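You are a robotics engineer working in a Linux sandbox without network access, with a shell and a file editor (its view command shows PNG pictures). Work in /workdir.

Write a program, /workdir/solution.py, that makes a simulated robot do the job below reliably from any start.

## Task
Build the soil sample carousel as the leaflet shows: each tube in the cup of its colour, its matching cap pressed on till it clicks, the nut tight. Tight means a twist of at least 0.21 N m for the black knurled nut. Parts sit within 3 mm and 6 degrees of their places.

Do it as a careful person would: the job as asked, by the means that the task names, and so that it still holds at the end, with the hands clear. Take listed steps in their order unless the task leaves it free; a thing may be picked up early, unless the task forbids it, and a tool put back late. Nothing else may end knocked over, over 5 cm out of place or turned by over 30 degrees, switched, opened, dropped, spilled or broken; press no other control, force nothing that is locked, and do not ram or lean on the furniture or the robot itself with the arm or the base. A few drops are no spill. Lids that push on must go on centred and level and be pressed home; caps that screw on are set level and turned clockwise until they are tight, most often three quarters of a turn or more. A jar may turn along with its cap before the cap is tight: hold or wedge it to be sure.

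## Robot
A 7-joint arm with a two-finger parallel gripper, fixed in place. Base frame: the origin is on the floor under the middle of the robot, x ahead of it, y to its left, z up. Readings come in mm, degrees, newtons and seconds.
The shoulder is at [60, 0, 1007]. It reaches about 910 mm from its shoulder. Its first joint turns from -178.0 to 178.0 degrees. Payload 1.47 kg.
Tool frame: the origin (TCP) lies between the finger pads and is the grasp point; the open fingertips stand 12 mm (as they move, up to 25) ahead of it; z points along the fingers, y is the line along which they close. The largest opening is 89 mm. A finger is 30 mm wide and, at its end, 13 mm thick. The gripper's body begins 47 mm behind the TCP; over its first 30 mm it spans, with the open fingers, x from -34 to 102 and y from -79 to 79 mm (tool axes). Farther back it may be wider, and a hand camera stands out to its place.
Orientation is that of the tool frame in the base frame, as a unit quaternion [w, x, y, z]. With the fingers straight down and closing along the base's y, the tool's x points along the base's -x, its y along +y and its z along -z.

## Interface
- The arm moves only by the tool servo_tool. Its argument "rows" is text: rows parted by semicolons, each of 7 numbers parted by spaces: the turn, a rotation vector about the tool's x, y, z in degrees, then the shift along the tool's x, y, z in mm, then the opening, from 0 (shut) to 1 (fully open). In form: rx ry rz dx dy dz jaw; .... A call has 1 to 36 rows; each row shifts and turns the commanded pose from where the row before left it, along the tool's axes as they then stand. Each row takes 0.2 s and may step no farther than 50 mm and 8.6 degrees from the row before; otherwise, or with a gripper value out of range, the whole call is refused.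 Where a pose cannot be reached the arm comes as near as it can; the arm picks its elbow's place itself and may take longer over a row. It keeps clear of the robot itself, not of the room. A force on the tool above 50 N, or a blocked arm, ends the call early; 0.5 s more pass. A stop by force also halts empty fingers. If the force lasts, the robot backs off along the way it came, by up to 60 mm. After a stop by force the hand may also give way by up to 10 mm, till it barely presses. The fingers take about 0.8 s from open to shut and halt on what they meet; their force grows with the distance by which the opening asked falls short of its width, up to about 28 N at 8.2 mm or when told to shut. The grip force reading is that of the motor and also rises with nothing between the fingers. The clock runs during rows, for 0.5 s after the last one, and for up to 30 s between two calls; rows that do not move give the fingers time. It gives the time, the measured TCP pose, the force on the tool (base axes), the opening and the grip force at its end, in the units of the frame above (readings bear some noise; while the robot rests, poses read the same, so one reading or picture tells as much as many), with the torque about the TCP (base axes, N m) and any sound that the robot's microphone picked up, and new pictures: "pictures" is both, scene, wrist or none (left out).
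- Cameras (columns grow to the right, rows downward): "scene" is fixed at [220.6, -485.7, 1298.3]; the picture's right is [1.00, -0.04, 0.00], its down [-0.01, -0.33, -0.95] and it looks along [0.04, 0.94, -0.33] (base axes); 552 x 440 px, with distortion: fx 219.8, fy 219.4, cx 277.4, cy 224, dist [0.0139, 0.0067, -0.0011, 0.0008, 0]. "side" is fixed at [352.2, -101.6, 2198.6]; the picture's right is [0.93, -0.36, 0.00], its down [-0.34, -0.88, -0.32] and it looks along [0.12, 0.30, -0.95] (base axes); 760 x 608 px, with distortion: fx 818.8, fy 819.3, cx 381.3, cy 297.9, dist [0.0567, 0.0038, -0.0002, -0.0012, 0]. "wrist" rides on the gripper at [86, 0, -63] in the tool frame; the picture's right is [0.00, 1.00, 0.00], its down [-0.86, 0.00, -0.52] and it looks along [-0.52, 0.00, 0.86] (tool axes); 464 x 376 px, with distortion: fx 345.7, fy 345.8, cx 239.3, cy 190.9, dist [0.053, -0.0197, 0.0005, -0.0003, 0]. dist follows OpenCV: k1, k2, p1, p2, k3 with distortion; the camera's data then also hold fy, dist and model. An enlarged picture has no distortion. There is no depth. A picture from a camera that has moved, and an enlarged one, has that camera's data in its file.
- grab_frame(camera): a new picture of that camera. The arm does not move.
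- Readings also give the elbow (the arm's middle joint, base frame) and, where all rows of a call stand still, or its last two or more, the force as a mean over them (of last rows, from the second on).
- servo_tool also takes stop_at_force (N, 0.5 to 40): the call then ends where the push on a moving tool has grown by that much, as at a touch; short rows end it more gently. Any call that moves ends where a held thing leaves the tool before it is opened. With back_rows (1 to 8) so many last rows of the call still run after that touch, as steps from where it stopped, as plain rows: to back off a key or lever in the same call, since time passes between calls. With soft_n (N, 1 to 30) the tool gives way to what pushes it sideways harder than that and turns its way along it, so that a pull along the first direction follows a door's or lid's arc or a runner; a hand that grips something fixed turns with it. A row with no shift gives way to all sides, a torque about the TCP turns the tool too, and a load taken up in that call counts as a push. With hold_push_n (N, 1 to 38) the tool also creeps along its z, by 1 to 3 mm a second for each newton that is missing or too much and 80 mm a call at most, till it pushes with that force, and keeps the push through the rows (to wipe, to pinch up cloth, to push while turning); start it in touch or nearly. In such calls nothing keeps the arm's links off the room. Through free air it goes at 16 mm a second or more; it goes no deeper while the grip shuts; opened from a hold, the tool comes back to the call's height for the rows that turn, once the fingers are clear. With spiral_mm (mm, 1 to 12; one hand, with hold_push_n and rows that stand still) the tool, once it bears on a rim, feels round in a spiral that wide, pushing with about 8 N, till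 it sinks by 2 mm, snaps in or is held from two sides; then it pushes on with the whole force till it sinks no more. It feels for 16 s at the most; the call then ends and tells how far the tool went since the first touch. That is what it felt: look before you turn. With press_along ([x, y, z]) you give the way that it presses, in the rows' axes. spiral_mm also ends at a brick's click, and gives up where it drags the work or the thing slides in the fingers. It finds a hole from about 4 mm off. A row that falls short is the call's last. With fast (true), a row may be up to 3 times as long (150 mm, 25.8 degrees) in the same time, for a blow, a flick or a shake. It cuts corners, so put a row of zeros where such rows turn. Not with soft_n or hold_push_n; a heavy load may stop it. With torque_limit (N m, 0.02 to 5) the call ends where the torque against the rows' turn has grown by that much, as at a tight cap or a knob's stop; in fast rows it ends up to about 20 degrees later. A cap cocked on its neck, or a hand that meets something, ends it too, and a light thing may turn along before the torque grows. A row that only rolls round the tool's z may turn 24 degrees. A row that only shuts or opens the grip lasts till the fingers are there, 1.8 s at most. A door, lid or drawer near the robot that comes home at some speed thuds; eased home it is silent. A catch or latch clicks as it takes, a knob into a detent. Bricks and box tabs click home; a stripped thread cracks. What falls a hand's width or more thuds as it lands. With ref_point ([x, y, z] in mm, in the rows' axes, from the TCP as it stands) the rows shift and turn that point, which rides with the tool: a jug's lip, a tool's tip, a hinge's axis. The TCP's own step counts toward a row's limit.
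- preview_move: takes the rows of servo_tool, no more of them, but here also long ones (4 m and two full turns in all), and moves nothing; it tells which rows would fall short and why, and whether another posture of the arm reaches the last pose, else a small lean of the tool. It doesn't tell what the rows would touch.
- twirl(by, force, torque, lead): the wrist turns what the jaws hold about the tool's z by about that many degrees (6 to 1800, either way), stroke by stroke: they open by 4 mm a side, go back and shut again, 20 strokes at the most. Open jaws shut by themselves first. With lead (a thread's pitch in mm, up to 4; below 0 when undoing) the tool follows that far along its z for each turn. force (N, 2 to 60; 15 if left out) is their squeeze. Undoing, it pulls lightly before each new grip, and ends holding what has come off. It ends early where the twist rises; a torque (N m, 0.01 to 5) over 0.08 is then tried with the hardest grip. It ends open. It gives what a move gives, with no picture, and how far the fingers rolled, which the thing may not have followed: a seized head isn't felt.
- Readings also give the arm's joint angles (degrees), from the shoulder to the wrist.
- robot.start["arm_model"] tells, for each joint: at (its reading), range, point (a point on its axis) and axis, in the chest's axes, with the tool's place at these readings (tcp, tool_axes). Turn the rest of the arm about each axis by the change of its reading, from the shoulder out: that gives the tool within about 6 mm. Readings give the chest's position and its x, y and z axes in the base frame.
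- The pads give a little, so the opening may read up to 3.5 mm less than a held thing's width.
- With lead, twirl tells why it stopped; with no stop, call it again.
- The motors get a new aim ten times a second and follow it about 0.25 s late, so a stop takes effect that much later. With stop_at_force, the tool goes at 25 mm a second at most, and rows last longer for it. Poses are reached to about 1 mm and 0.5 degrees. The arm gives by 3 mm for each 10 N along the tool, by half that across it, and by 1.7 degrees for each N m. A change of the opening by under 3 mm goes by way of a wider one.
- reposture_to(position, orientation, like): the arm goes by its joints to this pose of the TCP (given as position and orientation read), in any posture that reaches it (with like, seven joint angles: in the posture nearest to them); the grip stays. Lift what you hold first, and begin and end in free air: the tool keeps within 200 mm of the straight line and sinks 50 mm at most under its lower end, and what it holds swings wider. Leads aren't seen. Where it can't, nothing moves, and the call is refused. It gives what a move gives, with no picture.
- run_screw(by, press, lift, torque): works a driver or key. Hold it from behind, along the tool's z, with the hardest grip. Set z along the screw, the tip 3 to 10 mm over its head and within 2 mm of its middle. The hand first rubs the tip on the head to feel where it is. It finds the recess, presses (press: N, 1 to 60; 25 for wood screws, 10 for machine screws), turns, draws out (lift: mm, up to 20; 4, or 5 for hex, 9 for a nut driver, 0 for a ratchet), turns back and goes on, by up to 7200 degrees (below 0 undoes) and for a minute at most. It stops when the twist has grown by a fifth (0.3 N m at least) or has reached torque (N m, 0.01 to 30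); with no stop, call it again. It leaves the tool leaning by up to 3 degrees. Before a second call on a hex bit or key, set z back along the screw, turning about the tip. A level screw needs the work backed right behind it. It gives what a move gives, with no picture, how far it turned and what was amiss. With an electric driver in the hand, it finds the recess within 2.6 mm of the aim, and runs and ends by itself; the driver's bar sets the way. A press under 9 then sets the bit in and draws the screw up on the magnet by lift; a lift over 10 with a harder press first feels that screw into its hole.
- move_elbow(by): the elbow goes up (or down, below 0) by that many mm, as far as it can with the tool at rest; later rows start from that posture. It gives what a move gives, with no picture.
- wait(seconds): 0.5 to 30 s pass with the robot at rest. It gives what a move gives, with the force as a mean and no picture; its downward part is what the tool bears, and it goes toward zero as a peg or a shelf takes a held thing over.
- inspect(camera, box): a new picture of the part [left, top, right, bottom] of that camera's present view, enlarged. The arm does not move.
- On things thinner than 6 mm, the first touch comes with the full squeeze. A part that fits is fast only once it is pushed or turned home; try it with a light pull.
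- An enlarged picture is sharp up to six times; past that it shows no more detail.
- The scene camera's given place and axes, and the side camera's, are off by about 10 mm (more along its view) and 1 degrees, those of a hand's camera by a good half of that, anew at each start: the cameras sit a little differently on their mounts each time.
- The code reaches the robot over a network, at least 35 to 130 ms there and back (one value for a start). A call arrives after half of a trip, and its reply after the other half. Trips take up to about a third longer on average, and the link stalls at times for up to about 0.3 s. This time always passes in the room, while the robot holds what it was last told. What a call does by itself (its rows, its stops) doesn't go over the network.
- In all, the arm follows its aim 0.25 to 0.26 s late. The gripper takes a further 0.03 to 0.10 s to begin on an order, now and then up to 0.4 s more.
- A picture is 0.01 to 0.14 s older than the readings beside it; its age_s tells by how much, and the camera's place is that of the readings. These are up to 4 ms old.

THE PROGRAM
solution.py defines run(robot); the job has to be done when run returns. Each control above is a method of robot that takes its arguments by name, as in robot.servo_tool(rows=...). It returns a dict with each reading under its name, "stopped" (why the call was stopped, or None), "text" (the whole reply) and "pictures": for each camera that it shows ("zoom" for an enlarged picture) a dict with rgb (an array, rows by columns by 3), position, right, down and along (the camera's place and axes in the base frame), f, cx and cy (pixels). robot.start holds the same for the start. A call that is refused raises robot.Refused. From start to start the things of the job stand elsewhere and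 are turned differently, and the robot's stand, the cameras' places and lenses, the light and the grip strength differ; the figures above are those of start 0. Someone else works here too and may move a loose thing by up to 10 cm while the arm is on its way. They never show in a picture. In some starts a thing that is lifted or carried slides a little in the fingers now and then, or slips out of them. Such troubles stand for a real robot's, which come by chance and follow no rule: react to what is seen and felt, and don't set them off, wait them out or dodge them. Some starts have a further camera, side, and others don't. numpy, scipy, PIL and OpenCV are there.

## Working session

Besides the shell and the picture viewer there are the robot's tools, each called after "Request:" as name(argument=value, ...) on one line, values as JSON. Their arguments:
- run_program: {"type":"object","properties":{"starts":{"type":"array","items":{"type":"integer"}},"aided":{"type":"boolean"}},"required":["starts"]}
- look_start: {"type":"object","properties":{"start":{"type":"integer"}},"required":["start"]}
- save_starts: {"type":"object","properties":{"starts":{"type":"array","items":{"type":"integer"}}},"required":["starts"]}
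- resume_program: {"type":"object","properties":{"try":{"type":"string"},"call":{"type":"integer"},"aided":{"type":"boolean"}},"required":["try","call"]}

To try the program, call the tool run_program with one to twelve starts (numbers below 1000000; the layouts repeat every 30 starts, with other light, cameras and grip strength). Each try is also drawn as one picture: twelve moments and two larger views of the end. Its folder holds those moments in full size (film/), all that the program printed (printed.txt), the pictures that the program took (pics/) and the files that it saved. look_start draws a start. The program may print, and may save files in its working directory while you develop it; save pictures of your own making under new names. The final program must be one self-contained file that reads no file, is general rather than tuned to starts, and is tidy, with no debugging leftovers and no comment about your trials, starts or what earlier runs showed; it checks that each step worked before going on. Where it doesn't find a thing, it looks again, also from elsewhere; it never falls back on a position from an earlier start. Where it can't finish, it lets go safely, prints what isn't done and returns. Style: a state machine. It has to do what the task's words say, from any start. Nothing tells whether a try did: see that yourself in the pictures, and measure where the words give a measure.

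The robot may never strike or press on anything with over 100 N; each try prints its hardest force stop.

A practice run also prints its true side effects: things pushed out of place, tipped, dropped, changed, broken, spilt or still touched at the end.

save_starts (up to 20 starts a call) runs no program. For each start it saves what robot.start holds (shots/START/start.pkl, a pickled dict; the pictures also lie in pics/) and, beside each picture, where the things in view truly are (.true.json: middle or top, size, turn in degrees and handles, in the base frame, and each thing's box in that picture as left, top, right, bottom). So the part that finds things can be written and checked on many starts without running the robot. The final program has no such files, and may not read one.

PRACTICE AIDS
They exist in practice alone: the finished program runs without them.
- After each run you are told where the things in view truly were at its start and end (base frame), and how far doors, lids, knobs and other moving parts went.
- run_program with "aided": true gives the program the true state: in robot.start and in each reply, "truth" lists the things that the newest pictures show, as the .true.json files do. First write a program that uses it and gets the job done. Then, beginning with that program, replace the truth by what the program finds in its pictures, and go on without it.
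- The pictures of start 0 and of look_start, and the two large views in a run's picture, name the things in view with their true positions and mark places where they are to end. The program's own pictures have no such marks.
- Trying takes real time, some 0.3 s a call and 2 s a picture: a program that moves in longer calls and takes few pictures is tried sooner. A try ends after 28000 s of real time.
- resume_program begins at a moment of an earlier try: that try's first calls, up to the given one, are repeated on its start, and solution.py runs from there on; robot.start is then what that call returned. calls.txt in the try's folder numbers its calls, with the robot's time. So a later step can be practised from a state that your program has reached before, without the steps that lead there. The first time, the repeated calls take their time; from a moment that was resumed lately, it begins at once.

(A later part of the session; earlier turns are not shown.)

```bash
cd /workdir/dev && cat a_geom.py b_arm.py c_shapes.py
```

```text
"""Builds the soil sample carousel: a state machine over sight, planning and guarded moves.

Lengths are in mm, angles in degrees, forces in N, all in the base frame unless said otherwise.
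A hand pose is (x, y, z, heading, tilt): the fingers close along a level line, the hand camera
looks towards the heading, and a positive tilt points the fingers towards the heading too.
"""
from dataclasses import dataclass, field
from enum import Enum, auto
from functools import cached_property
from itertools import product

import cv2
import numpy as np
from scipy.ndimage import binary_fill_holes, gaussian_filter1d
from scipy.sparse.csgraph import connected_components
from scipy.spatial import cKDTree
from scipy.spatial.transform import Rotation

UP = np.array([0.0, 0.0, 1.0])


class Trouble(Exception):
    """A step did not work out; it may be tried again."""


class GiveUp(Exception):
    """The job cannot be finished."""


# ---------------------------------------------------------------------------------------------
# Geometry
# ---------------------------------------------------------------------------------------------

def norm(v):
    return np.sqrt(dot(v, v))


def unit(v):
    return v / np.maximum(norm(v), 1e-9)[..., None]


def dot(a, b):
    return np.einsum("...i,...i->...", a, b)


def wrap(angle):
    return (angle + 180.0) % 360.0 - 180.0


def bearing(v):
    return np.degrees(np.arctan2(v[..., 1], v[..., 0]))


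def towards(angle):
    """The level unit vector of a bearing."""
    a = np.radians(angle)
    return np.stack([np.cos(a), np.sin(a), np.zeros_like(a)], -1)


def turn(vector):
    return Rotation.from_rotvec(vector, degrees=True).as_matrix()


def frame(position=(0, 0, 0), rotation=np.eye(3)):
    """A 4 x 4 pose."""
    pose = np.eye(4)
    pose[:3, :3], pose[:3, 3] = rotation, position
    return pose


def upright(position, yaw=0.0):
    return frame(position, turn(UP * yaw))


def apply(pose, points):
    return points @ pose[:3, :3].T + pose[:3, 3]


def yaw_of(pose):
    return float(bearing(pose[:3, 0]))


def lean_of(pose):
    """The angle between a part's axis and the vertical."""
    return float(np.degrees(np.arccos(np.clip(pose[2, 2], -1, 1))))


def tool_axes(hand):
    """Rotation matrices of hand poses."""
    hand = np.asarray(hand, float)
    ahead, tilt = towards(hand[..., 3]), np.radians(hand[..., 4])[..., None]
    x = -ahead * np.cos(tilt) - UP * np.sin(tilt)
    z = ahead * np.sin(tilt) - UP * np.cos(tilt)
    return np.stack([x, np.cross(z, x), z], -1)


def tool_frame(hand):
    return frame(hand[:3], tool_axes(hand))


def hand_of(pose):
    """The hand pose nearest to a tool frame."""
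    heading = bearing(pose[:3, 1]) - 90.0
    tilt = np.degrees(np.arctan2(pose[:3, 2] @ towards(heading), -pose[2, 2]))
    return np.array([*pose[:3, 3], heading, tilt])


def levelled(pose):
    """A pose with its axis set exactly upright, level or upside down, whichever is nearest."""
    axis = pose[:3, 2]
    exact = UP * np.sign(axis[2]) if abs(axis[2]) > 0.7 else unit(axis * [1, 1, 0])
    return frame(pose[:3, 3], Rotation.align_vectors([exact], [axis])[0].as_matrix() @ pose[:3, :3])


def raised(hand, by):
    return np.asarray(hand, float) + np.array([0, 0, by, 0, 0.0])


def between(start, goal, step, angle=7.5):
    """Hand poses along the straight way, the start left out."""
    change = goal - start
    count = int(max(norm(change[:3]) / step, norm(change[3:]) / angle)) + 1
    return start + change * np.linspace(0, 1, count + 1)[1:, None]


# ---------------------------------------------------------------------------------------------
# The arm
# ---------------------------------------------------------------------------------------------

FULL_OPENING = 89.0
UPPER_ARM = (293.0, 52.5)       # along the link, and across it
FOREARM = (342.5, 77.5)
WRIST = (247.0, 76.0)


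def fingertip(opening):
    """How far the fingertips stand ahead of the TCP."""
    return float(np.interp(opening, [0, 26, 45, 65, 89], [24.4, 25.2, 23.6, 20.1, 12.0]))


def posture(hands, shoulder):
    """Joint angles with the elbow on top, the reach to spare, the wrist and the forearm's axis."""
    hands = np.asarray(hands, float)
    axes = tool_axes(hands)
    z = axes[..., 2]
    knuckle = hands[..., :3] - WRIST[0] * z - shoulder
    upper, fore = np.hypot(*UPPER_ARM), np.hypot(*FOREARM)
    forearm = unit(knuckle * [1, 1, 0])
    for _ in range(8):
        across = unit(forearm - z * dot(forearm, z)[..., None])
        wrist = knuckle - WRIST[1] * across
        span = np.clip(norm(wrist), 60.0, upper + fore - 1e-6)
        slope = np.arctan2(norm(wrist[..., :2]), wrist[..., 2])
        lower = (slope + np.arccos((fore ** 2 + span ** 2 - upper ** 2) / (2 * fore * span))
                 + np.arctan2(FOREARM[1], FOREARM[0]))
        forearm = towards(bearing(wrist)) * np.sin(lower)[..., None] + UP * np.cos(lower)[..., None]
    higher = (slope - np.arccos((upper ** 2 + span ** 2 - fore ** 2) / (2 * upper * span))
              - np.arctan2(UPPER_ARM[1], UPPER_ARM[0]))

    def twist(a, b, axis):
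        return np.arctan2(dot(np.cross(a, b), axis), dot(a, b))

    joints = np.stack([np.radians(bearing(wrist)), higher, 0 * higher, lower - higher,
                       twist(towards(bearing(wrist) + 90), np.cross(forearm, z), forearm),
                       np.arccos(np.clip(dot(forearm, z), -1, 1)),
                       twist(across, axes[..., 0], z)], -1)
    return np.degrees(joints), upper + fore - norm(wrist), wrist + shoulder, forearm


class Arm:
    """Moves the hand, and keeps track of its commanded pose and of what was heard."""

    def __init__(self, robot):
        self.robot, self.reply, self.heard = robot, robot.start, ""
        self.shoulder = (np.array(robot.start["chest position"])
                         + np.array(robot.start["arm_model"]["point"][1]))
        self.aim = self.measured
        self.jaw = min(self.opening / FULL_OPENING, 1.0)

    @property
    def measured(self):
        w, x, y, z = self.reply["orientation"]
        return frame(self.reply["position"], Rotation.from_quat([x, y, z, w]).as_matrix())

    @property
    def hand(self):
        return hand_of(self.aim)

    @property
    def opening(self):
        return self.reply["opening"]

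    def ease(self, hands):
        """How well hand poses lie within reach and joint ranges; below zero they do not."""
        joints, spare, wrist, _ = posture(hands, self.shoulder)
        return np.minimum.reduce([spare - 5, 155 - abs(joints[..., 6]), 140 - abs(joints[..., 4]),
                                  joints[..., 5] - 15, 155 - joints[..., 3],
                                  norm((wrist - self.shoulder)[..., :2]) - 170])

    def call(self, control, **arguments):
        self.reply = getattr(self.robot, control)(**arguments)
        self.heard += str(self.reply.get("heard") or "")
        return self.reply

    def settle(self):
        self.call("wait", seconds=0.5)

    def run_rows(self, rows, **guards):
        """Runs rows of turn and shift with the grip as it is; False if they ended early."""
        text = ";".join(" ".join("%.4f" % value for value in (*row, self.jaw)) for row in rows)
        reply = self.call("servo_tool", rows=text, **guards)
        return not reply["stopped"] and "out of reach" not in reply["text"]

    def follow(self, hands, **guards):
        """Goes through closely spaced hand poses; False if the move ended early."""
        for first in range(0, len(hands), 36):
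            poses = [self.aim, *map(tool_frame, hands[first:first + 36])]
            steps = [np.linalg.inv(before) @ after for before, after in zip(poses, poses[1:])]
            rows = [[*Rotation.from_matrix(step[:3, :3]).as_rotvec(degrees=True), *step[:3, 3]]
                    for step in steps]
            arrived = self.run_rows(rows, **guards)
            self.aim = poses[-1] if arrived else self.measured
            if not arrived:
                if "on the row's line" in self.reply["text"]:
                    way = unit(poses[-1][:3, 3] - poses[0][:3, 3])
                    self.aim = frame(poses[0][:3, 3] + way * dot(way, self.aim[:3, 3] - poses[0][:3, 3]),
                                     poses[-1][:3, :3])
                return False
        return True

    def line(self, goal, step=30.0, **guards):
        """Goes straight to a hand pose, turning the short way; False if it ended early."""
        start, goal = self.hand, np.array(goal, float)
        goal[3] = start[3] + wrap(goal[3] - start[3])
        return self.follow(between(start, goal, step), **guards)

    def feel(self, goal, force):
        """Goes gently towards a hand pose; True if it met nothing on the way."""
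        return self.line(goal, 4.0, stop_at_force=force)

    def press(self, force, turns=(0, 0, 0), **spiral):
        """Pushes along the fingers, turning about them or feeling round in a spiral."""
        self.run_rows([[0, 0, angle, 0, 0, 0] for angle in turns], hold_push_n=force, **spiral)
        self.aim = self.measured

    def swing(self, hand):
        """Goes by the joints to a pose in free air, with the elbow on top."""
        x, y, z, w = Rotation.from_matrix(tool_axes(hand)).as_quat()
        try:
            self.call("reposture_to", position=[float(v) for v in hand[:3]],
                      orientation=[float(v) for v in (w, x, y, z)],
                      like=[float(v) for v in posture(hand, self.shoulder)[0]])
        except self.robot.Refused:
            return False
        self.aim = self.measured if self.reply["stopped"] else tool_frame(hand)
        return not self.reply["stopped"]

    def set_opening(self, width):
        self.jaw = float(np.clip(width / FULL_OPENING, 0, 1))
        self.run_rows([[0] * 6])


# ---------------------------------------------------------------------------------------------
# What the kit looks like. A part's z runs up its axis from its foot, its x points at its mark.
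# ---------------------------------------------------------------------------------------------

SEATS = {"yellow": -18.0, "green": 54.0, "blue": 126.0, "purple": 198.0, "red": 270.0}
SEAT_RADIUS = 46.0
SPINDLE_TIP = 183.3
STANDING, LYING, INVERTED = 0.0, 90.0, 180.0

# Against the table's colour: hue, its spread, and the least saturation that counts in full.
HUES = {"red": (0, 13, 0.2), "orange": (24, 9, 0.5), "brass": (38, 9, 0.3), "yellow": (47, 9, 0.2),
        "green": (137, 30, 0.15), "blue": (223, 14, 0.22), "purple": (272, 22, 0.15),
        "grey": (227, 28, 0.08)}
COLOURS = [*HUES, "black"]


def around(radius, z, count, centre=(0, 0)):
    """Points of a level circle, and their outward directions."""
    outward = towards(np.arange(count) * 360.0 / count)
    return outward * radius + [*centre, z], outward


def seat_centre(colour):
    return SEAT_RADIUS * towards(SEATS[colour])[:2]


@dataclass
class Shape:
    """The bodies, edges and colours of a thing, and where it is gripped."""

    radius: float
    height: float
    colour: str = None
    grip_width: float = 0.0
    grip_depth: float = 0.0
    flange: float = 0.0
    symmetry: int = 0               # like sectors, told apart by the mark; 0 for a round thing
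    postures: tuple = (STANDING,)
    mark: np.ndarray = None         # points on the mark
    mark_sign: float = -1.0         # whether the mark is darker or lighter than its ground
    bodies: np.ndarray = field(default_factory=lambda: np.zeros((0, 6)))    # x y inner outer z z
    edges: np.ndarray = field(default_factory=lambda: np.zeros((0, 7)))     # point, tangent, flank
    dabs: np.ndarray = field(default_factory=lambda: np.zeros((0, 8)))      # point, normal, colour, shows
    hull: np.ndarray = field(default_factory=lambda: np.zeros((0, 3)))

    def middle(self, poses):
        return poses[..., :3, 3] + poses[..., :3, 2] * self.height / 2

    def add_edges(self, points, tangents, flank=0.0):
        rows = np.c_[points, np.broadcast_to(tangents, points.shape), np.full(len(points), flank)]
        self.edges = np.vstack([self.edges, rows])

    def circle(self, radius, z, centre=(0, 0)):
        points, outward = around(radius, z, int(np.clip(2.5 * radius, 16, 72)), centre)
        self.add_edges(points, np.cross(UP, outward))

    def line(self, start, end, flank=0.0):
        start, end = np.array(start, float), np.array(end, float)
        count = int(np.clip(norm(end - start) / 2.5, 2, 24))
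        self.add_edges(start + np.outer((np.arange(count) + 0.5) / count, end - start),
                       unit(end - start), flank)

    def flanks(self, radius, bottom, top):
        """The outline of a cylinder's side, which moves with the eye."""
        for side in (radius, -radius):
            self.line((0, 0, bottom + 1), (0, 0, top - 1), side)

    def body(self, inner, outer, bottom, top, centre=(0, 0)):
        self.bodies = np.vstack([self.bodies, [*centre, inner, outer, bottom, top]])
        for z in np.linspace(bottom, top, int((top - bottom) / 8) + 2):
            self.hull = np.vstack([self.hull, around(outer, z, int(outer) + 2, centre)[0]])

    def paint(self, points, normals, colour=None, shows=True):
        """Where a colour must show, or must not."""
        rows = np.c_[points, unit(np.broadcast_to(normals, points.shape) * 1.0),
                     np.tile([COLOURS.index(colour or self.colour), shows], (len(points), 1))]
        self.dabs = np.vstack([self.dabs, rows])

    def paint_puck(self, inner, bottom):
        """Paints a squat round part all over, and the ground about it in any other colour."""
        face = max(inner + 3, self.radius - 5)
        self.paint(around(face, self.height, 8)[0], UP)
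        self.paint(around(face, bottom, 8)[0], -UP)
        self.paint(*around(self.radius, (bottom + self.height) / 2, 8))
        for z, way in ((bottom - 2, -UP), (self.height + 2, UP)):
            points, outward = around(self.radius + 4, z, 10)
            self.paint(points, 0.4 * UP - outward * way[2], shows=False)

    def hub(self):
        """The hub of a plate or of the star, with its mark."""
        self.body(6.45, 12, 0, self.height)
        self.circle(12, self.height)
        self.circle(6.45, self.height)
        self.flanks(12, self.flange + 1, self.height)
        self.mark = np.array([[x, 0, self.height] for x in (7.5, 8.5, 9.5)])


def base_shape():
    shape = Shape(99, SPINDLE_TIP, symmetry=4)
    for side in (0, 90, 180, 270):
        out, along = towards(side), towards(side + 90)
        shape.line(70 * out - 68 * along + 6 * UP, 70 * out + 68 * along + 6 * UP)
        shape.line(28.5 * out - 23 * along + 48.7 * UP, 28.5 * out + 23 * along + 48.7 * UP)
        shape.body(0, 8, 6, 48.7, 21 * (out + along)[:2])
    shape.hull = np.vstack([shape.hull, shape.edges[:, :3]])
    shape.body(0, 28.3, 6, 48.7)
    shape.body(0, 6, 48.7, 164.5)
    shape.body(0, 3, 164.5, SPINDLE_TIP)
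    shape.circle(19, 51.4)
    shape.circle(3, SPINDLE_TIP)
    shape.flanks(4, 167, SPINDLE_TIP - 1)
    shape.mark = np.array([[x, 0, 51.4] for x in (9.0, 11.0, 13.0, 15.0, 17.0)])
    return shape


def collar_shape():
    shape = Shape(14, 9, "brass", 28, 6.5, postures=(STANDING, LYING))
    shape.body(6.5, 14, 0, 9)
    for z, rim in ((0, 0.7), (9, 8.3)):
        shape.circle(14, rim)
        shape.circle(6.5, z)
    shape.flanks(14, 0, 9)
    shape.paint_puck(6.5, 0)
    return shape


def cup_plate_shape():
    shape = Shape(64, 44, "purple", 24, 14, flange=11.5, symmetry=1)
    shape.body(0, 64, 0, 4.3)
    shape.circle(64, 4.3)
    shape.hub()
    for colour in SEATS:
        centre = seat_centre(colour)
        shape.body(13.75, 17, 4.3, 10.8, centre)
        shape.circle(17, 11.5, centre)
        shape.circle(17, 4.3, centre)
        shape.circle(13.75, 4.3, centre)
        shape.paint(around(15.4, 10.8, 8, centre)[0], UP, colour)
        shape.paint(np.array([[*centre, 4.3]]), UP, colour, shows=False)
    return shape


def guide_plate_shape():
    shape = Shape(65, 42, "grey", 24, 17, flange=5, symmetry=5, mark_sign=1.0)
    shape.body(60, 65, 0, 5)
    shape.body(0, 32, 0, 5)
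    shape.circle(65, 5)
    shape.circle(65, 0)
    shape.hub()
    for colour, angle in SEATS.items():
        centre = seat_centre(colour)
        shape.body(13.8, 19, 0, 5, centre)
        shape.body(0, 14, 0, 5, 48 * towards(angle + 36)[:2])
        shape.circle(13.8, 5, centre)
        shape.circle(13.8, 0, centre)
        shape.paint(np.array([r * towards(angle + a) + 5 * UP
                              for r, a in ((25, 0), (40, 36), (58, 24), (58, 48))]), UP)
        shape.paint(around(6, 2, 3, centre)[0], UP, shows=False)
    shape.paint(around(72, 3, 15)[0], UP, shows=False)
    return shape


def tube_shape(colour):
    shape = Shape(13, 75, colour, 26, 20, postures=(STANDING, LYING, INVERTED))
    shape.body(11.5, 13, 0, 75)
    shape.body(0, 13, 0, 2)
    for z in (12, 36, 48, 64, 75):
        shape.circle(13, z)
    shape.circle(11.7, 75)
    shape.flanks(13, 11, 75)
    for z in (16, 24, 32, 52, 60):
        shape.paint(*around(13, z, 10))
    for z in (6, 41, 44, 70):
        shape.paint(*around(13, z, 10), shows=False)
    return shape


def cap_shape(colour):
    shape = Shape(16, 14.3, colour, 32, 11.3, postures=(STANDING, LYING, INVERTED))
    shape.body(13.2, 16, 0, 14.3)
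    shape.body(0, 16, 8, 14.3)
    shape.circle(16, 0)
    shape.circle(16, 14.3)
    shape.circle(13.2, 0)
    shape.flanks(16, 0, 14.3)
    shape.paint_puck(0, 0)
    shape.paint(around(4, 14.3, 4)[0], UP)
    return shape


def star_shape():
    shape = Shape(54, 20, "orange", 24, 13.5, flange=5, symmetry=5)
    shape.body(0, 20, 0, 5)
    shape.hub()
    for angle in SEATS.values():
        out, along = towards(angle), towards(angle + 90)
        for side in (8 * along, -8 * along):
            shape.line(20 * out + side + 5 * UP, 46 * out + side + 5 * UP)
        outward = towards(angle + np.arange(-75, 76, 25))
        shape.add_edges(46 * out + 8 * outward + 5 * UP, np.cross(UP, outward))
        for radius in (26, 36, 46):
            shape.body(0, 7.8, 0, 5, radius * out[:2])
        shape.paint(np.outer((20, 30, 40, 50), out) + 5 * UP, UP)
        shape.paint(np.array([r * towards(angle + a) + 3 * UP
                              for r, a in ((34, 36), (46, 20), (46, 52), (61, 0))]), UP, shows=False)
    return shape


def nut_shape():
    shape = Shape(16, 20, "black", 32, 12, postures=(STANDING, LYING, INVERTED))
    shape.body(4.3, 15.7, 6.5, 20)
    shape.body(4.3, 9, 0, 6.5)
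    for radius, z in ((15.7, 20), (15.7, 6.5), (4.3, 20), (9, 0), (4.3, 0)):
        shape.circle(radius, z)
    shape.flanks(15.9, 6.5, 20)
    shape.paint_puck(4.3, 6.5)
    return shape


@dataclass(eq=False)
class Thing:
    """A part of the kit, or its base."""

    name: str
    shape: Shape
    seat: np.ndarray = None         # its place in the frame of the base
    pose: np.ndarray = None         # where it was seen last
    fitted: bool = False
    failures: int = 0
    trips: int = 0
    failed_grasps: list = field(default_factory=list)
    failed_spots: list = field(default_factory=list)


def make_parts():
    """The parts in the order of the leaflet."""
    return [Thing("collar", collar_shape(), upright((0, 0, 51.4))),
            Thing("cup plate", cup_plate_shape(), upright((0, 0, 60.5))),
            Thing("guide plate", guide_plate_shape(), upright((0, 0, 104.7))),
            *(Thing(f"{c} tube", tube_shape(c), upright((*seat_centre(c), 64.7))) for c in SEATS),
            *(Thing(f"{c} cap", cap_shape(c), upright((*seat_centre(c), 131.7))) for c in SEATS),
            Thing("star", star_shape(), upright((0, 0, 146.8))),
            Thing("nut", nut_shape(), upright((0, 0, 166.8)))]
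```

```bash
cd /workdir/dev && cat d_sight.py
```

```text
# ---------------------------------------------------------------------------------------------
# Sight
# ---------------------------------------------------------------------------------------------

CLEAR = 32


def finger_boxes(opening):
    """The boxes of the finger on the side of +y: lowest and highest corner in the tool frame."""
    y, tip = opening / 2, fingertip(opening)
    return np.array([[[-15, y, tip - 38], [15, y + 7, tip]],
                     [[-8, y, tip - 50], [8, y + 13, tip]],
                     [[-12, y + 2, tip - 75], [12, y + 24, tip - 36]],
                     [[-12, y + 2, tip - 80], [12, y + 40, tip - 52]]])


class Camera:
    """The hand camera: where it sits on the tool, and how it renders the table's colour."""

    def __init__(self, picture, tool):
        axes = np.array([picture["right"], picture["down"], picture["along"]]).T
        self.mount = np.linalg.inv(tool) @ frame(picture["position"], Rotation.from_matrix(axes).as_matrix())
        self.box = [0, 0, picture["rgb"].shape[1], picture["rgb"].shape[0]]
        self.ground = np.ones(3)

    def hand_at(self, eye, heading, tilt):
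        """The hand pose that puts the camera at a point."""
        hand = np.array([0, 0, 0, heading, tilt], float)
        hand[:3] = eye - tool_axes(hand) @ self.mount[:3, 3]
        return hand

    def hand_facing(self, point, distance, heading, tilt):
        along = tool_axes([0, 0, 0, heading, tilt]) @ self.mount[:3, 2]
        return self.hand_at(point - distance * along, heading, tilt)


class View:
    """An undistorted picture of the hand camera, with the pose of the tool that took it."""

    def __init__(self, picture, camera, tool, opening):
        self.rgb, self.camera, self.tool, self.opening = picture["rgb"], camera, tool, opening
        self.focal, self.centre = picture["f"], np.array([picture["cx"], picture["cy"]])
        self.size = np.array(self.rgb.shape[1::-1])
        self.tones = np.sqrt(self.rgb.astype(np.float32))
        smooth = cv2.GaussianBlur(self.tones, (0, 0), 0.8)
        x, y = (cv2.Sobel(smooth, -1, *way) / 8 for way in ((1, 0), (0, 1)))
        self.faintest = max(0.07, 4 * float(np.median(norm(x[::4, ::4]))))
        doubled = np.stack([dot(x, x) - dot(y, y), 2 * dot(x, y)], -1)
        strength = dot(x, x) + dot(y, y) + (3 * self.faintest) ** 2
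        self.directions = cv2.GaussianBlur(doubled / strength[..., None], (0, 0), 1.4)

    @property
    def pose(self):
        return self.tool @ self.camera.mount

    @property
    def eye(self):
        return self.pose[:3, 3]

    def project(self, points):
        """The pixels of points, and whether they lie in the picture."""
        pose = self.pose
        x, y, depth = np.moveaxis((points - pose[:3, 3]) @ pose[:3, :3], -1, 0)
        scale = self.focal / np.maximum(depth, 1.0)
        u, v = x * scale + self.centre[0], y * scale + self.centre[1]
        inside = (u > 2) & (v > 2) & (u < self.size[0] - 3) & (v < self.size[1] - 3) & (depth > 20)
        return np.stack([u, v], -1), inside

    def rays(self, pixels):
        local = np.concatenate([(pixels - self.centre) / self.focal, np.ones_like(pixels[..., :1])], -1)
        return local @ self.pose[:3, :3].T

    def read(self, image, points, *layers):
        """What an image of this view holds at points, and whether they lie in it."""
        pixels, inside = self.project(points)
        pixels = np.rint(pixels * inside[..., None]).astype(int)
        return image[(pixels[..., 1], pixels[..., 0], *layers)], inside

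    @cached_property
    def colours(self):
        """How strongly each pixel shows each colour; it counts in full from CLEAR on."""
        relative = np.float32(cv2.GaussianBlur(self.rgb, (0, 0), 0.7) / self.camera.ground)
        hue, saturation, value = cv2.split(cv2.cvtColor(relative, cv2.COLOR_RGB2HSV))
        layers = [saturation / least * (abs(wrap(hue - middle)) < spread) * (value > 0.2)
                  for middle, spread, least in HUES.values()]
        layers[COLOURS.index("grey")] *= (value < 0.95) & (saturation < 0.3)
        layers.append((0.62 - value) / 0.17 * (saturation < 0.35))
        return np.uint8(np.clip(CLEAR * np.stack(layers, -1), 0, 255))

    def behind_fingers(self, points, margin=0.8):
        to_tool, hidden = np.linalg.inv(self.tool), np.zeros(len(points), bool)
        for mirror in ([1, 1, 1], [1, -1, 1]):
            eye = self.camera.mount[:3, 3] * mirror
            way = apply(to_tool, points) * mirror - eye + 1e-9
            for low, high in finger_boxes(self.opening):
                crossings = np.sort([(low - margin - eye) / way, (high + margin - eye) / way], axis=0)
                hidden |= crossings[0].max(1) < np.minimum(crossings[1].min(1), 1.0)
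        return hidden

    def shows(self, points, things):
        """Which points lie in the picture, hidden neither by fingers nor by (shape, pose) pairs."""
        seen = self.project(points)[1] & ~self.behind_fingers(points)
        return seen & ~behind(points, self.eye, things)


def behind(points, eye, things):
    """Which points are hidden from an eye by the bodies of (shape, pose) pairs."""
    hidden, skin = np.zeros(len(points), bool), 0.25
    rays = unit(points - eye)
    for shape, pose in things:
        middle = shape.middle(pose) - eye
        if not (dot(middle, middle) - (rays @ middle) ** 2 < shape.radius ** 2 + shape.height ** 2 / 4).any():
            continue
        to_part = np.linalg.inv(pose)
        local = apply(to_part, points)
        way = apply(to_part, eye) - local + 1e-9
        x, y, inner, outer, bottom, top = shape.bodies.T[:, :, None]
        enter, leave = np.sort([(bottom + skin - local[:, 2]) / way[:, 2],
                                (top - skin - local[:, 2]) / way[:, 2]], axis=0).clip(0, 1)
        x, y = local[:, 0] - x, local[:, 1] - y
        nearest = np.clip(-(x * way[:, 0] + y * way[:, 1]) / dot(way[:, :2], way[:, :2]), enter, leave)
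        first, least, last = (np.hypot(x + t * way[:, 0], y + t * way[:, 1]) for t in (enter, nearest, leave))
        hidden |= ((leave > enter) & (least < outer - skin)
                   & (np.maximum(first, last) > inner + skin)).any(0)
    return hidden


def placed(poses, points, shifted=True):
    """Points, or directions, of a part at one pose or at many."""
    turned = points @ np.swapaxes(poses[..., :3, :3], -1, -2)
    return turned + poses[..., None, :3, 3] if shifted else turned


def outline(edges, poses, eye):
    """The points and tangents of a shape's edges as an eye sees them."""
    points, tangents = placed(poses, edges[:, :3]), placed(poses, edges[:, 3:6], shifted=False)
    sideways = np.cross(tangents, eye - points)
    distance = np.maximum(norm(sideways), 20.0)[..., None]
    sideways, radius = unit(sideways), edges[:, 6:]
    lean = radius / distance
    return points + radius * (sideways * np.sqrt(1 - lean ** 2) + np.cross(sideways, tangents) * lean), tangents


def picture_normals(view, points, tangents):
    along = unit(view.project(points + 0.1 * tangents)[0] - view.project(points)[0])
    return along, np.stack([-along[..., 1], along[..., 0]], -1)


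def match_edges(shape, pose, view, others, reach):
    """Seeks the shape's visible edges in a picture, up to reach mm from where they should be.

    Gives the indices of the edges sought, whether each was found, and the plane through the eye
    that it was found in, as a normal in the camera's axes.
    """
    points, tangents = outline(shape.edges, pose, view.eye)
    sought = np.flatnonzero(view.shows(points, [(shape, pose), *others]))
    if len(sought) < 8:
        return sought[:0], np.zeros(0, bool), np.zeros((0, 3))
    pixels = view.project(points[sought])[0]
    along, across = picture_normals(view, points[sought], tangents[sought])
    reach = max(1.5, reach * view.focal / norm(pose[:3, 3] - view.eye))
    steps = np.arange(-reach - 3, reach + 3.1, 0.5)
    profiles = 0
    for aside in (-1.5, 0, 1.5):
        at = (pixels + aside * along)[:, None] + steps[:, None] * across[:, None]
        profiles = profiles + cv2.remap(view.tones, at.astype(np.float32), None, cv2.INTER_LINEAR,
                                        borderMode=cv2.BORDER_REPLICATE) / 3
    slope = 2 * norm(gaussian_filter1d(profiles, 1.3, axis=1, order=1))
    before, here, after = slope[:, :-2], slope[:, 1:-1], slope[:, 2:]
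    offsets = steps[1:-1] + 0.25 * (before - after) / np.minimum(before - 2 * here + after, -1e-9)
    peaks = (here >= before) & (here > after) & (here > view.faintest) & (abs(offsets) < reach)
    merit = peaks * here / (here + 0.5) * np.exp(-np.minimum(offsets / reach, 2).clip(-2) ** 2)
    best = np.arange(len(sought)), merit.argmax(1)
    found = pixels + np.where(peaks[best], offsets[best], 0)[:, None] * across
    planes = unit(np.cross(view.rays(found), view.rays(found + along))) @ view.pose[:3, :3]
    return sought, peaks[best], planes


def misfit(shape, pose, view, match):
    """For the edges found: their points, planes, distances from these, and the noise to expect."""
    sought, found, planes = match
    points = outline(shape.edges[sought[found]], pose, view.eye)[0]
    planes, rays = planes[found] @ view.pose[:3, :3].T, points - view.eye
    return points, planes, dot(planes, rays), np.hypot(0.15, 0.4 * norm(rays) / view.focal)


def moved(pose, change, axes, pivot):
    """A pose shifted along axes and turned about them at a pivot."""
    rotation = turn(axes @ change[3:])
    return frame(pivot + axes @ change[:3] - rotation @ pivot, rotation) @ pose


def adjust(shape, guess, views, slack, others=(), axes=np.eye(3), reaches=(4, 2, 1, 0.7),
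           calibrate=False, starts=None):
    """Fits a shape's edges to pictures; slack tells how far it may shift and turn, along axes.

    With calibrate, the camera's mount is fitted too; starts then gives for each view the pose
    at which that view by itself shows the shape.
    """
    camera, pivot = views[0].camera, shape.middle(guess)
    slack = np.r_[slack, np.array([20, 20, 20, 2, 2, 2]) * calibrate]
    mount, change, pose = camera.mount, np.zeros(12), guess
    for reach in reaches:
        matches = [match_edges(shape, start, view, others, reach)
                   for view, start in zip(views, starts or [pose] * len(views))]
        for step in range(6 if starts else 3):
            normal, target = np.eye(12), -change
            for view, match in zip(views, matches):
                points, planes, gaps, noise = misfit(shape, pose, view, match)
                own = view.pose[:3, :3]
                rows = slack * np.c_[planes @ axes, np.radians(np.cross(points - pivot, planes)) @ axes,
                                     -planes @ own, -np.radians(np.cross(points - view.eye, planes)) @ own]
                scale = np.maximum(noise, 20 / 2.5 ** step if starts else reach / 3)
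                weights = 0.1 / noise ** 2 / (1 + (gaps / scale) ** 2)
                normal, target = normal + rows.T @ (rows * weights[:, None]), target - rows.T @ (gaps * weights)
            change = change + np.linalg.solve(normal, target)
            pose = moved(guess, (change * slack)[:6], axes, pivot)
            camera.mount = mount @ frame((change * slack)[6:9], turn((change * slack)[9:]))
        starts = None
    return pose


def colour_support(shape, poses, view, visible=True):
    """How well the colours agree at one pose or at many, from 0 to 1, and how many dabs tell."""
    points, normals = placed(poses, shape.dabs[:, :3]), placed(poses, shape.dabs[:, 3:6], shifted=False)
    strength, inside = view.read(view.colours, points, shape.dabs[:, 6].astype(int))
    counts = inside & visible & (dot(normals, unit(view.eye - points)) > 0.15)
    must, must_not = counts & (shape.dabs[:, 7] > 0), counts & (shape.dabs[:, 7] == 0)

    def mean(values, where):
        return (values * where).sum(-1) / (where.sum(-1) + 0.3)

    usual = np.maximum(mean(strength, must), CLEAR)[..., None]
    right = mean(np.minimum(strength / CLEAR, 1), must)
    wrong = mean(np.clip(2 * strength / usual - 0.6, 0, 1), must_not)
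    return right * (1 - wrong), must.sum(-1)


def edge_support(shape, poses, view):
    """How well edges of the right direction lie near the shape's at many poses, and how many tell."""
    points, tangents = outline(shape.edges[::len(shape.edges) // 70 + 1], poses, view.eye)
    doubled, inside = view.read(view.directions, points)
    x, y = np.moveaxis(picture_normals(view, points, tangents)[1], -1, 0)
    agreement = inside * (doubled[..., 0] * (x * x - y * y) + doubled[..., 1] * 2 * x * y)
    return agreement.sum(-1) / (inside.sum(-1) + 1), inside.sum(-1)


@dataclass
class Sighting:
    """A pose, and how well the pictures bear it out."""

    pose: np.ndarray
    edges: float        # share of the visible edges that are there
    colour: float
    count: int          # edges sought
    mark: float = 9.0   # how clearly the mark tells the turn

    @property
    def good(self):
        return self.count >= 20 and self.edges > 0.5 and self.colour > 0.5

    @property
    def merit(self):
        return self.edges + self.colour

    @property
    def tally(self):
        """Like merit, but it grows with the number of edges that the pose explains."""
        return (self.edges - 0.45) * self.count * self.colour


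def judge(shape, pose, views, others=()):
    sought, there, agreement, dabs = 0, 0, 0.0, 0
    for view in views:
        match = match_edges(shape, pose, view, others, 1.0)
        _, _, gaps, noise = misfit(shape, pose, view, match)
        sought, there = sought + len(match[0]), there + (abs(gaps) < 0.3 + 1.5 * noise).sum()
        visible = view.shows(apply(pose, shape.dabs[:, :3]), [(shape, pose), *others])
        share, count = colour_support(shape, pose, view, visible)
        agreement, dabs = agreement + share * count, dabs + count
    return Sighting(pose, there / max(sought, 1), agreement / dabs if dabs else 1.0, sought)


def turn_to_mark(shape, pose, views, others=()):
    """Of the like turns of a part, the one that has its mark in place; and how clear that is."""
    turns = [pose @ upright((0, 0, 0), 360.0 * k / shape.symmetry) for k in range(shape.symmetry)]
    contrasts = []
    for option in turns:
        samples = [np.zeros(1)]
        for view in views:
            rows = [apply(option, shape.mark + [0, y, 0]) for y in (0, -3, 3)]
            on, *beside = (view.read(view.tones, row)[0].mean(-1) for row in rows)
            clear = np.all([view.shows(row, [(shape, option), *others]) for row in rows], axis=0)
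            samples.append(np.min(shape.mark_sign * (on - np.array(beside)), axis=0)[clear])
        contrasts.append(np.concatenate(samples).mean())
    order = np.argsort(contrasts)
    return turns[order[-1]], contrasts[order[-1]] - max(contrasts[order[-2]], 0)


def resting_poses(shape, posture, centres):
    """The poses of a part in a posture about each of some centres, at all turns that differ."""
    sector = 360.0 if posture == LYING else 360.0 / shape.symmetry if shape.symmetry else 1.0
    step = 15.0 if posture == LYING else 6.0 if shape.symmetry == 4 else 9.0
    turns = Rotation.from_euler("yz", [[posture, yaw] for yaw in np.arange(0, sector, step)],
                                degrees=True).as_matrix()
    poses = np.tile(np.eye(4), (len(centres), len(turns), 1, 1))
    poses[..., :3, :3] = turns
    poses[..., :3, 3] = centres[:, None] - turns[:, :, 2] * shape.height / 2
    return poses.reshape(-1, 4, 4)


def coloured_places(shape, view, level):
    """Points at a level which the picture shows near to a patch that may be the part."""
    def distance_to(mask):
        return cv2.distanceTransform(np.uint8(~mask), cv2.DIST_L2, 3).clip(0, 1e4) * pixel

    pixel = (view.eye[2] - level) / max(-view.pose[2, 2], 0.5) / view.focal
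    coloured = view.colours[..., COLOURS.index(shape.colour)] > 0.8 * CLEAR
    small = shape.radius < 30
    too_wide = distance_to(distance_to(~coloured) > 30) < 36
    near = distance_to(distance_to(~coloured | too_wide) > 2) < (40 if shape.symmetry == 1 else 12)
    step = max((3.0 if small else 5.0) / pixel, 1.0)
    pixels = np.mgrid[0:view.size[0] - 1:step, 0:view.size[1] - 1:step].reshape(2, -1).T
    rays = view.rays(pixels[near[pixels[:, 1].astype(int), pixels[:, 0].astype(int)]])
    rays = rays[unit(rays)[:, 2] < -0.5]
    points = view.eye + rays * (level - view.eye[2]) / rays[:, 2:]
    return points[~view.behind_fingers(points, 3.0)]


def pooled(measure, shape, poses, views, doubt):
    """A measure of support at many poses, as a mean over the views that see each."""
    total, weight = np.zeros(len(poses)), np.full(len(poses), float(doubt))
    for view in views:
        seen = np.flatnonzero(view.project(shape.middle(poses))[1])
        for some in np.array_split(seen, len(seen) // 2000 + 1):
            share, count = measure(shape, poses[some], view)
            total[some] += share * count
            weight[some] += count
    return total / weight


def best_poses(shape, poses, views, count):
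    """The few poses, well apart, that some pictures support best, each with its merit."""
    merit = 3 * pooled(edge_support, shape, poses, views, 25) + pooled(colour_support, shape, poses, views, 5)
    best = []
    while len(best) < count and merit.max(initial=0) > 0:
        best.append((merit.max(), poses[merit.argmax()]))
        near = norm(shape.middle(poses) - shape.middle(best[-1][1])) < 15
        merit[near & (abs(poses[:, 2, 2] - best[-1][1][2, 2]) < 0.5)] = 0
    return best


def posture_of(pose):
    return 90.0 * round(lean_of(pose) / 90)


def resting_slack(pose, height=3.0):
    lying = 8.0 * (posture_of(pose) == LYING)
    return np.array([8, 8, height, lying, lying, 10])


def depth_points(first, second):
    """Points, in the first camera's frame, of all that shows edges in two pictures side by side."""
    baseline = second.eye - first.eye
    down = unit(np.cross(first.pose[:3, 2], baseline))
    axes = np.stack([unit(baseline), down, np.cross(unit(baseline), down)], 1)
    lens = np.array([[first.focal, 0, first.centre[0]], [0, first.focal, first.centre[1]], [0, 0, 1]])
    span = 112
    pair = [cv2.warpPerspective(view.rgb, lens @ axes.T @ view.pose[:3, :3] @ np.linalg.inv(lens),
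                                tuple(map(int, view.size)), borderMode=cv2.BORDER_REPLICATE)
            for view in (first, second)]
    matcher = cv2.StereoSGBM_create(0, span, 5, P1=300, P2=1500, disp12MaxDiff=1, uniquenessRatio=15,
                                    speckleWindowSize=60, speckleRange=1)
    shift = matcher.compute(*(np.pad(image, ((0, 0), (span, 0), (0, 0))) for image in pair))[:, span:] / 16
    slope = cv2.Sobel(cv2.GaussianBlur(np.sqrt(pair[0].astype(np.float32)), (0, 0), 1), -1, 1, 0) / 8
    v, u = np.nonzero((shift > 8) & (norm(slope) > 2 * first.faintest) & (np.arange(first.size[0]) > shift + 2))
    local = np.c_[u - first.centre[0], v - first.centre[1], np.full(len(u), first.focal)]
    points = first.eye + (local * norm(baseline) / shift[v, u, None]) @ axes.T
    clear = ~first.behind_fingers(points, 4.0) & ~second.behind_fingers(points, 4.0)
    return apply(np.linalg.inv(first.pose), points[clear])
```

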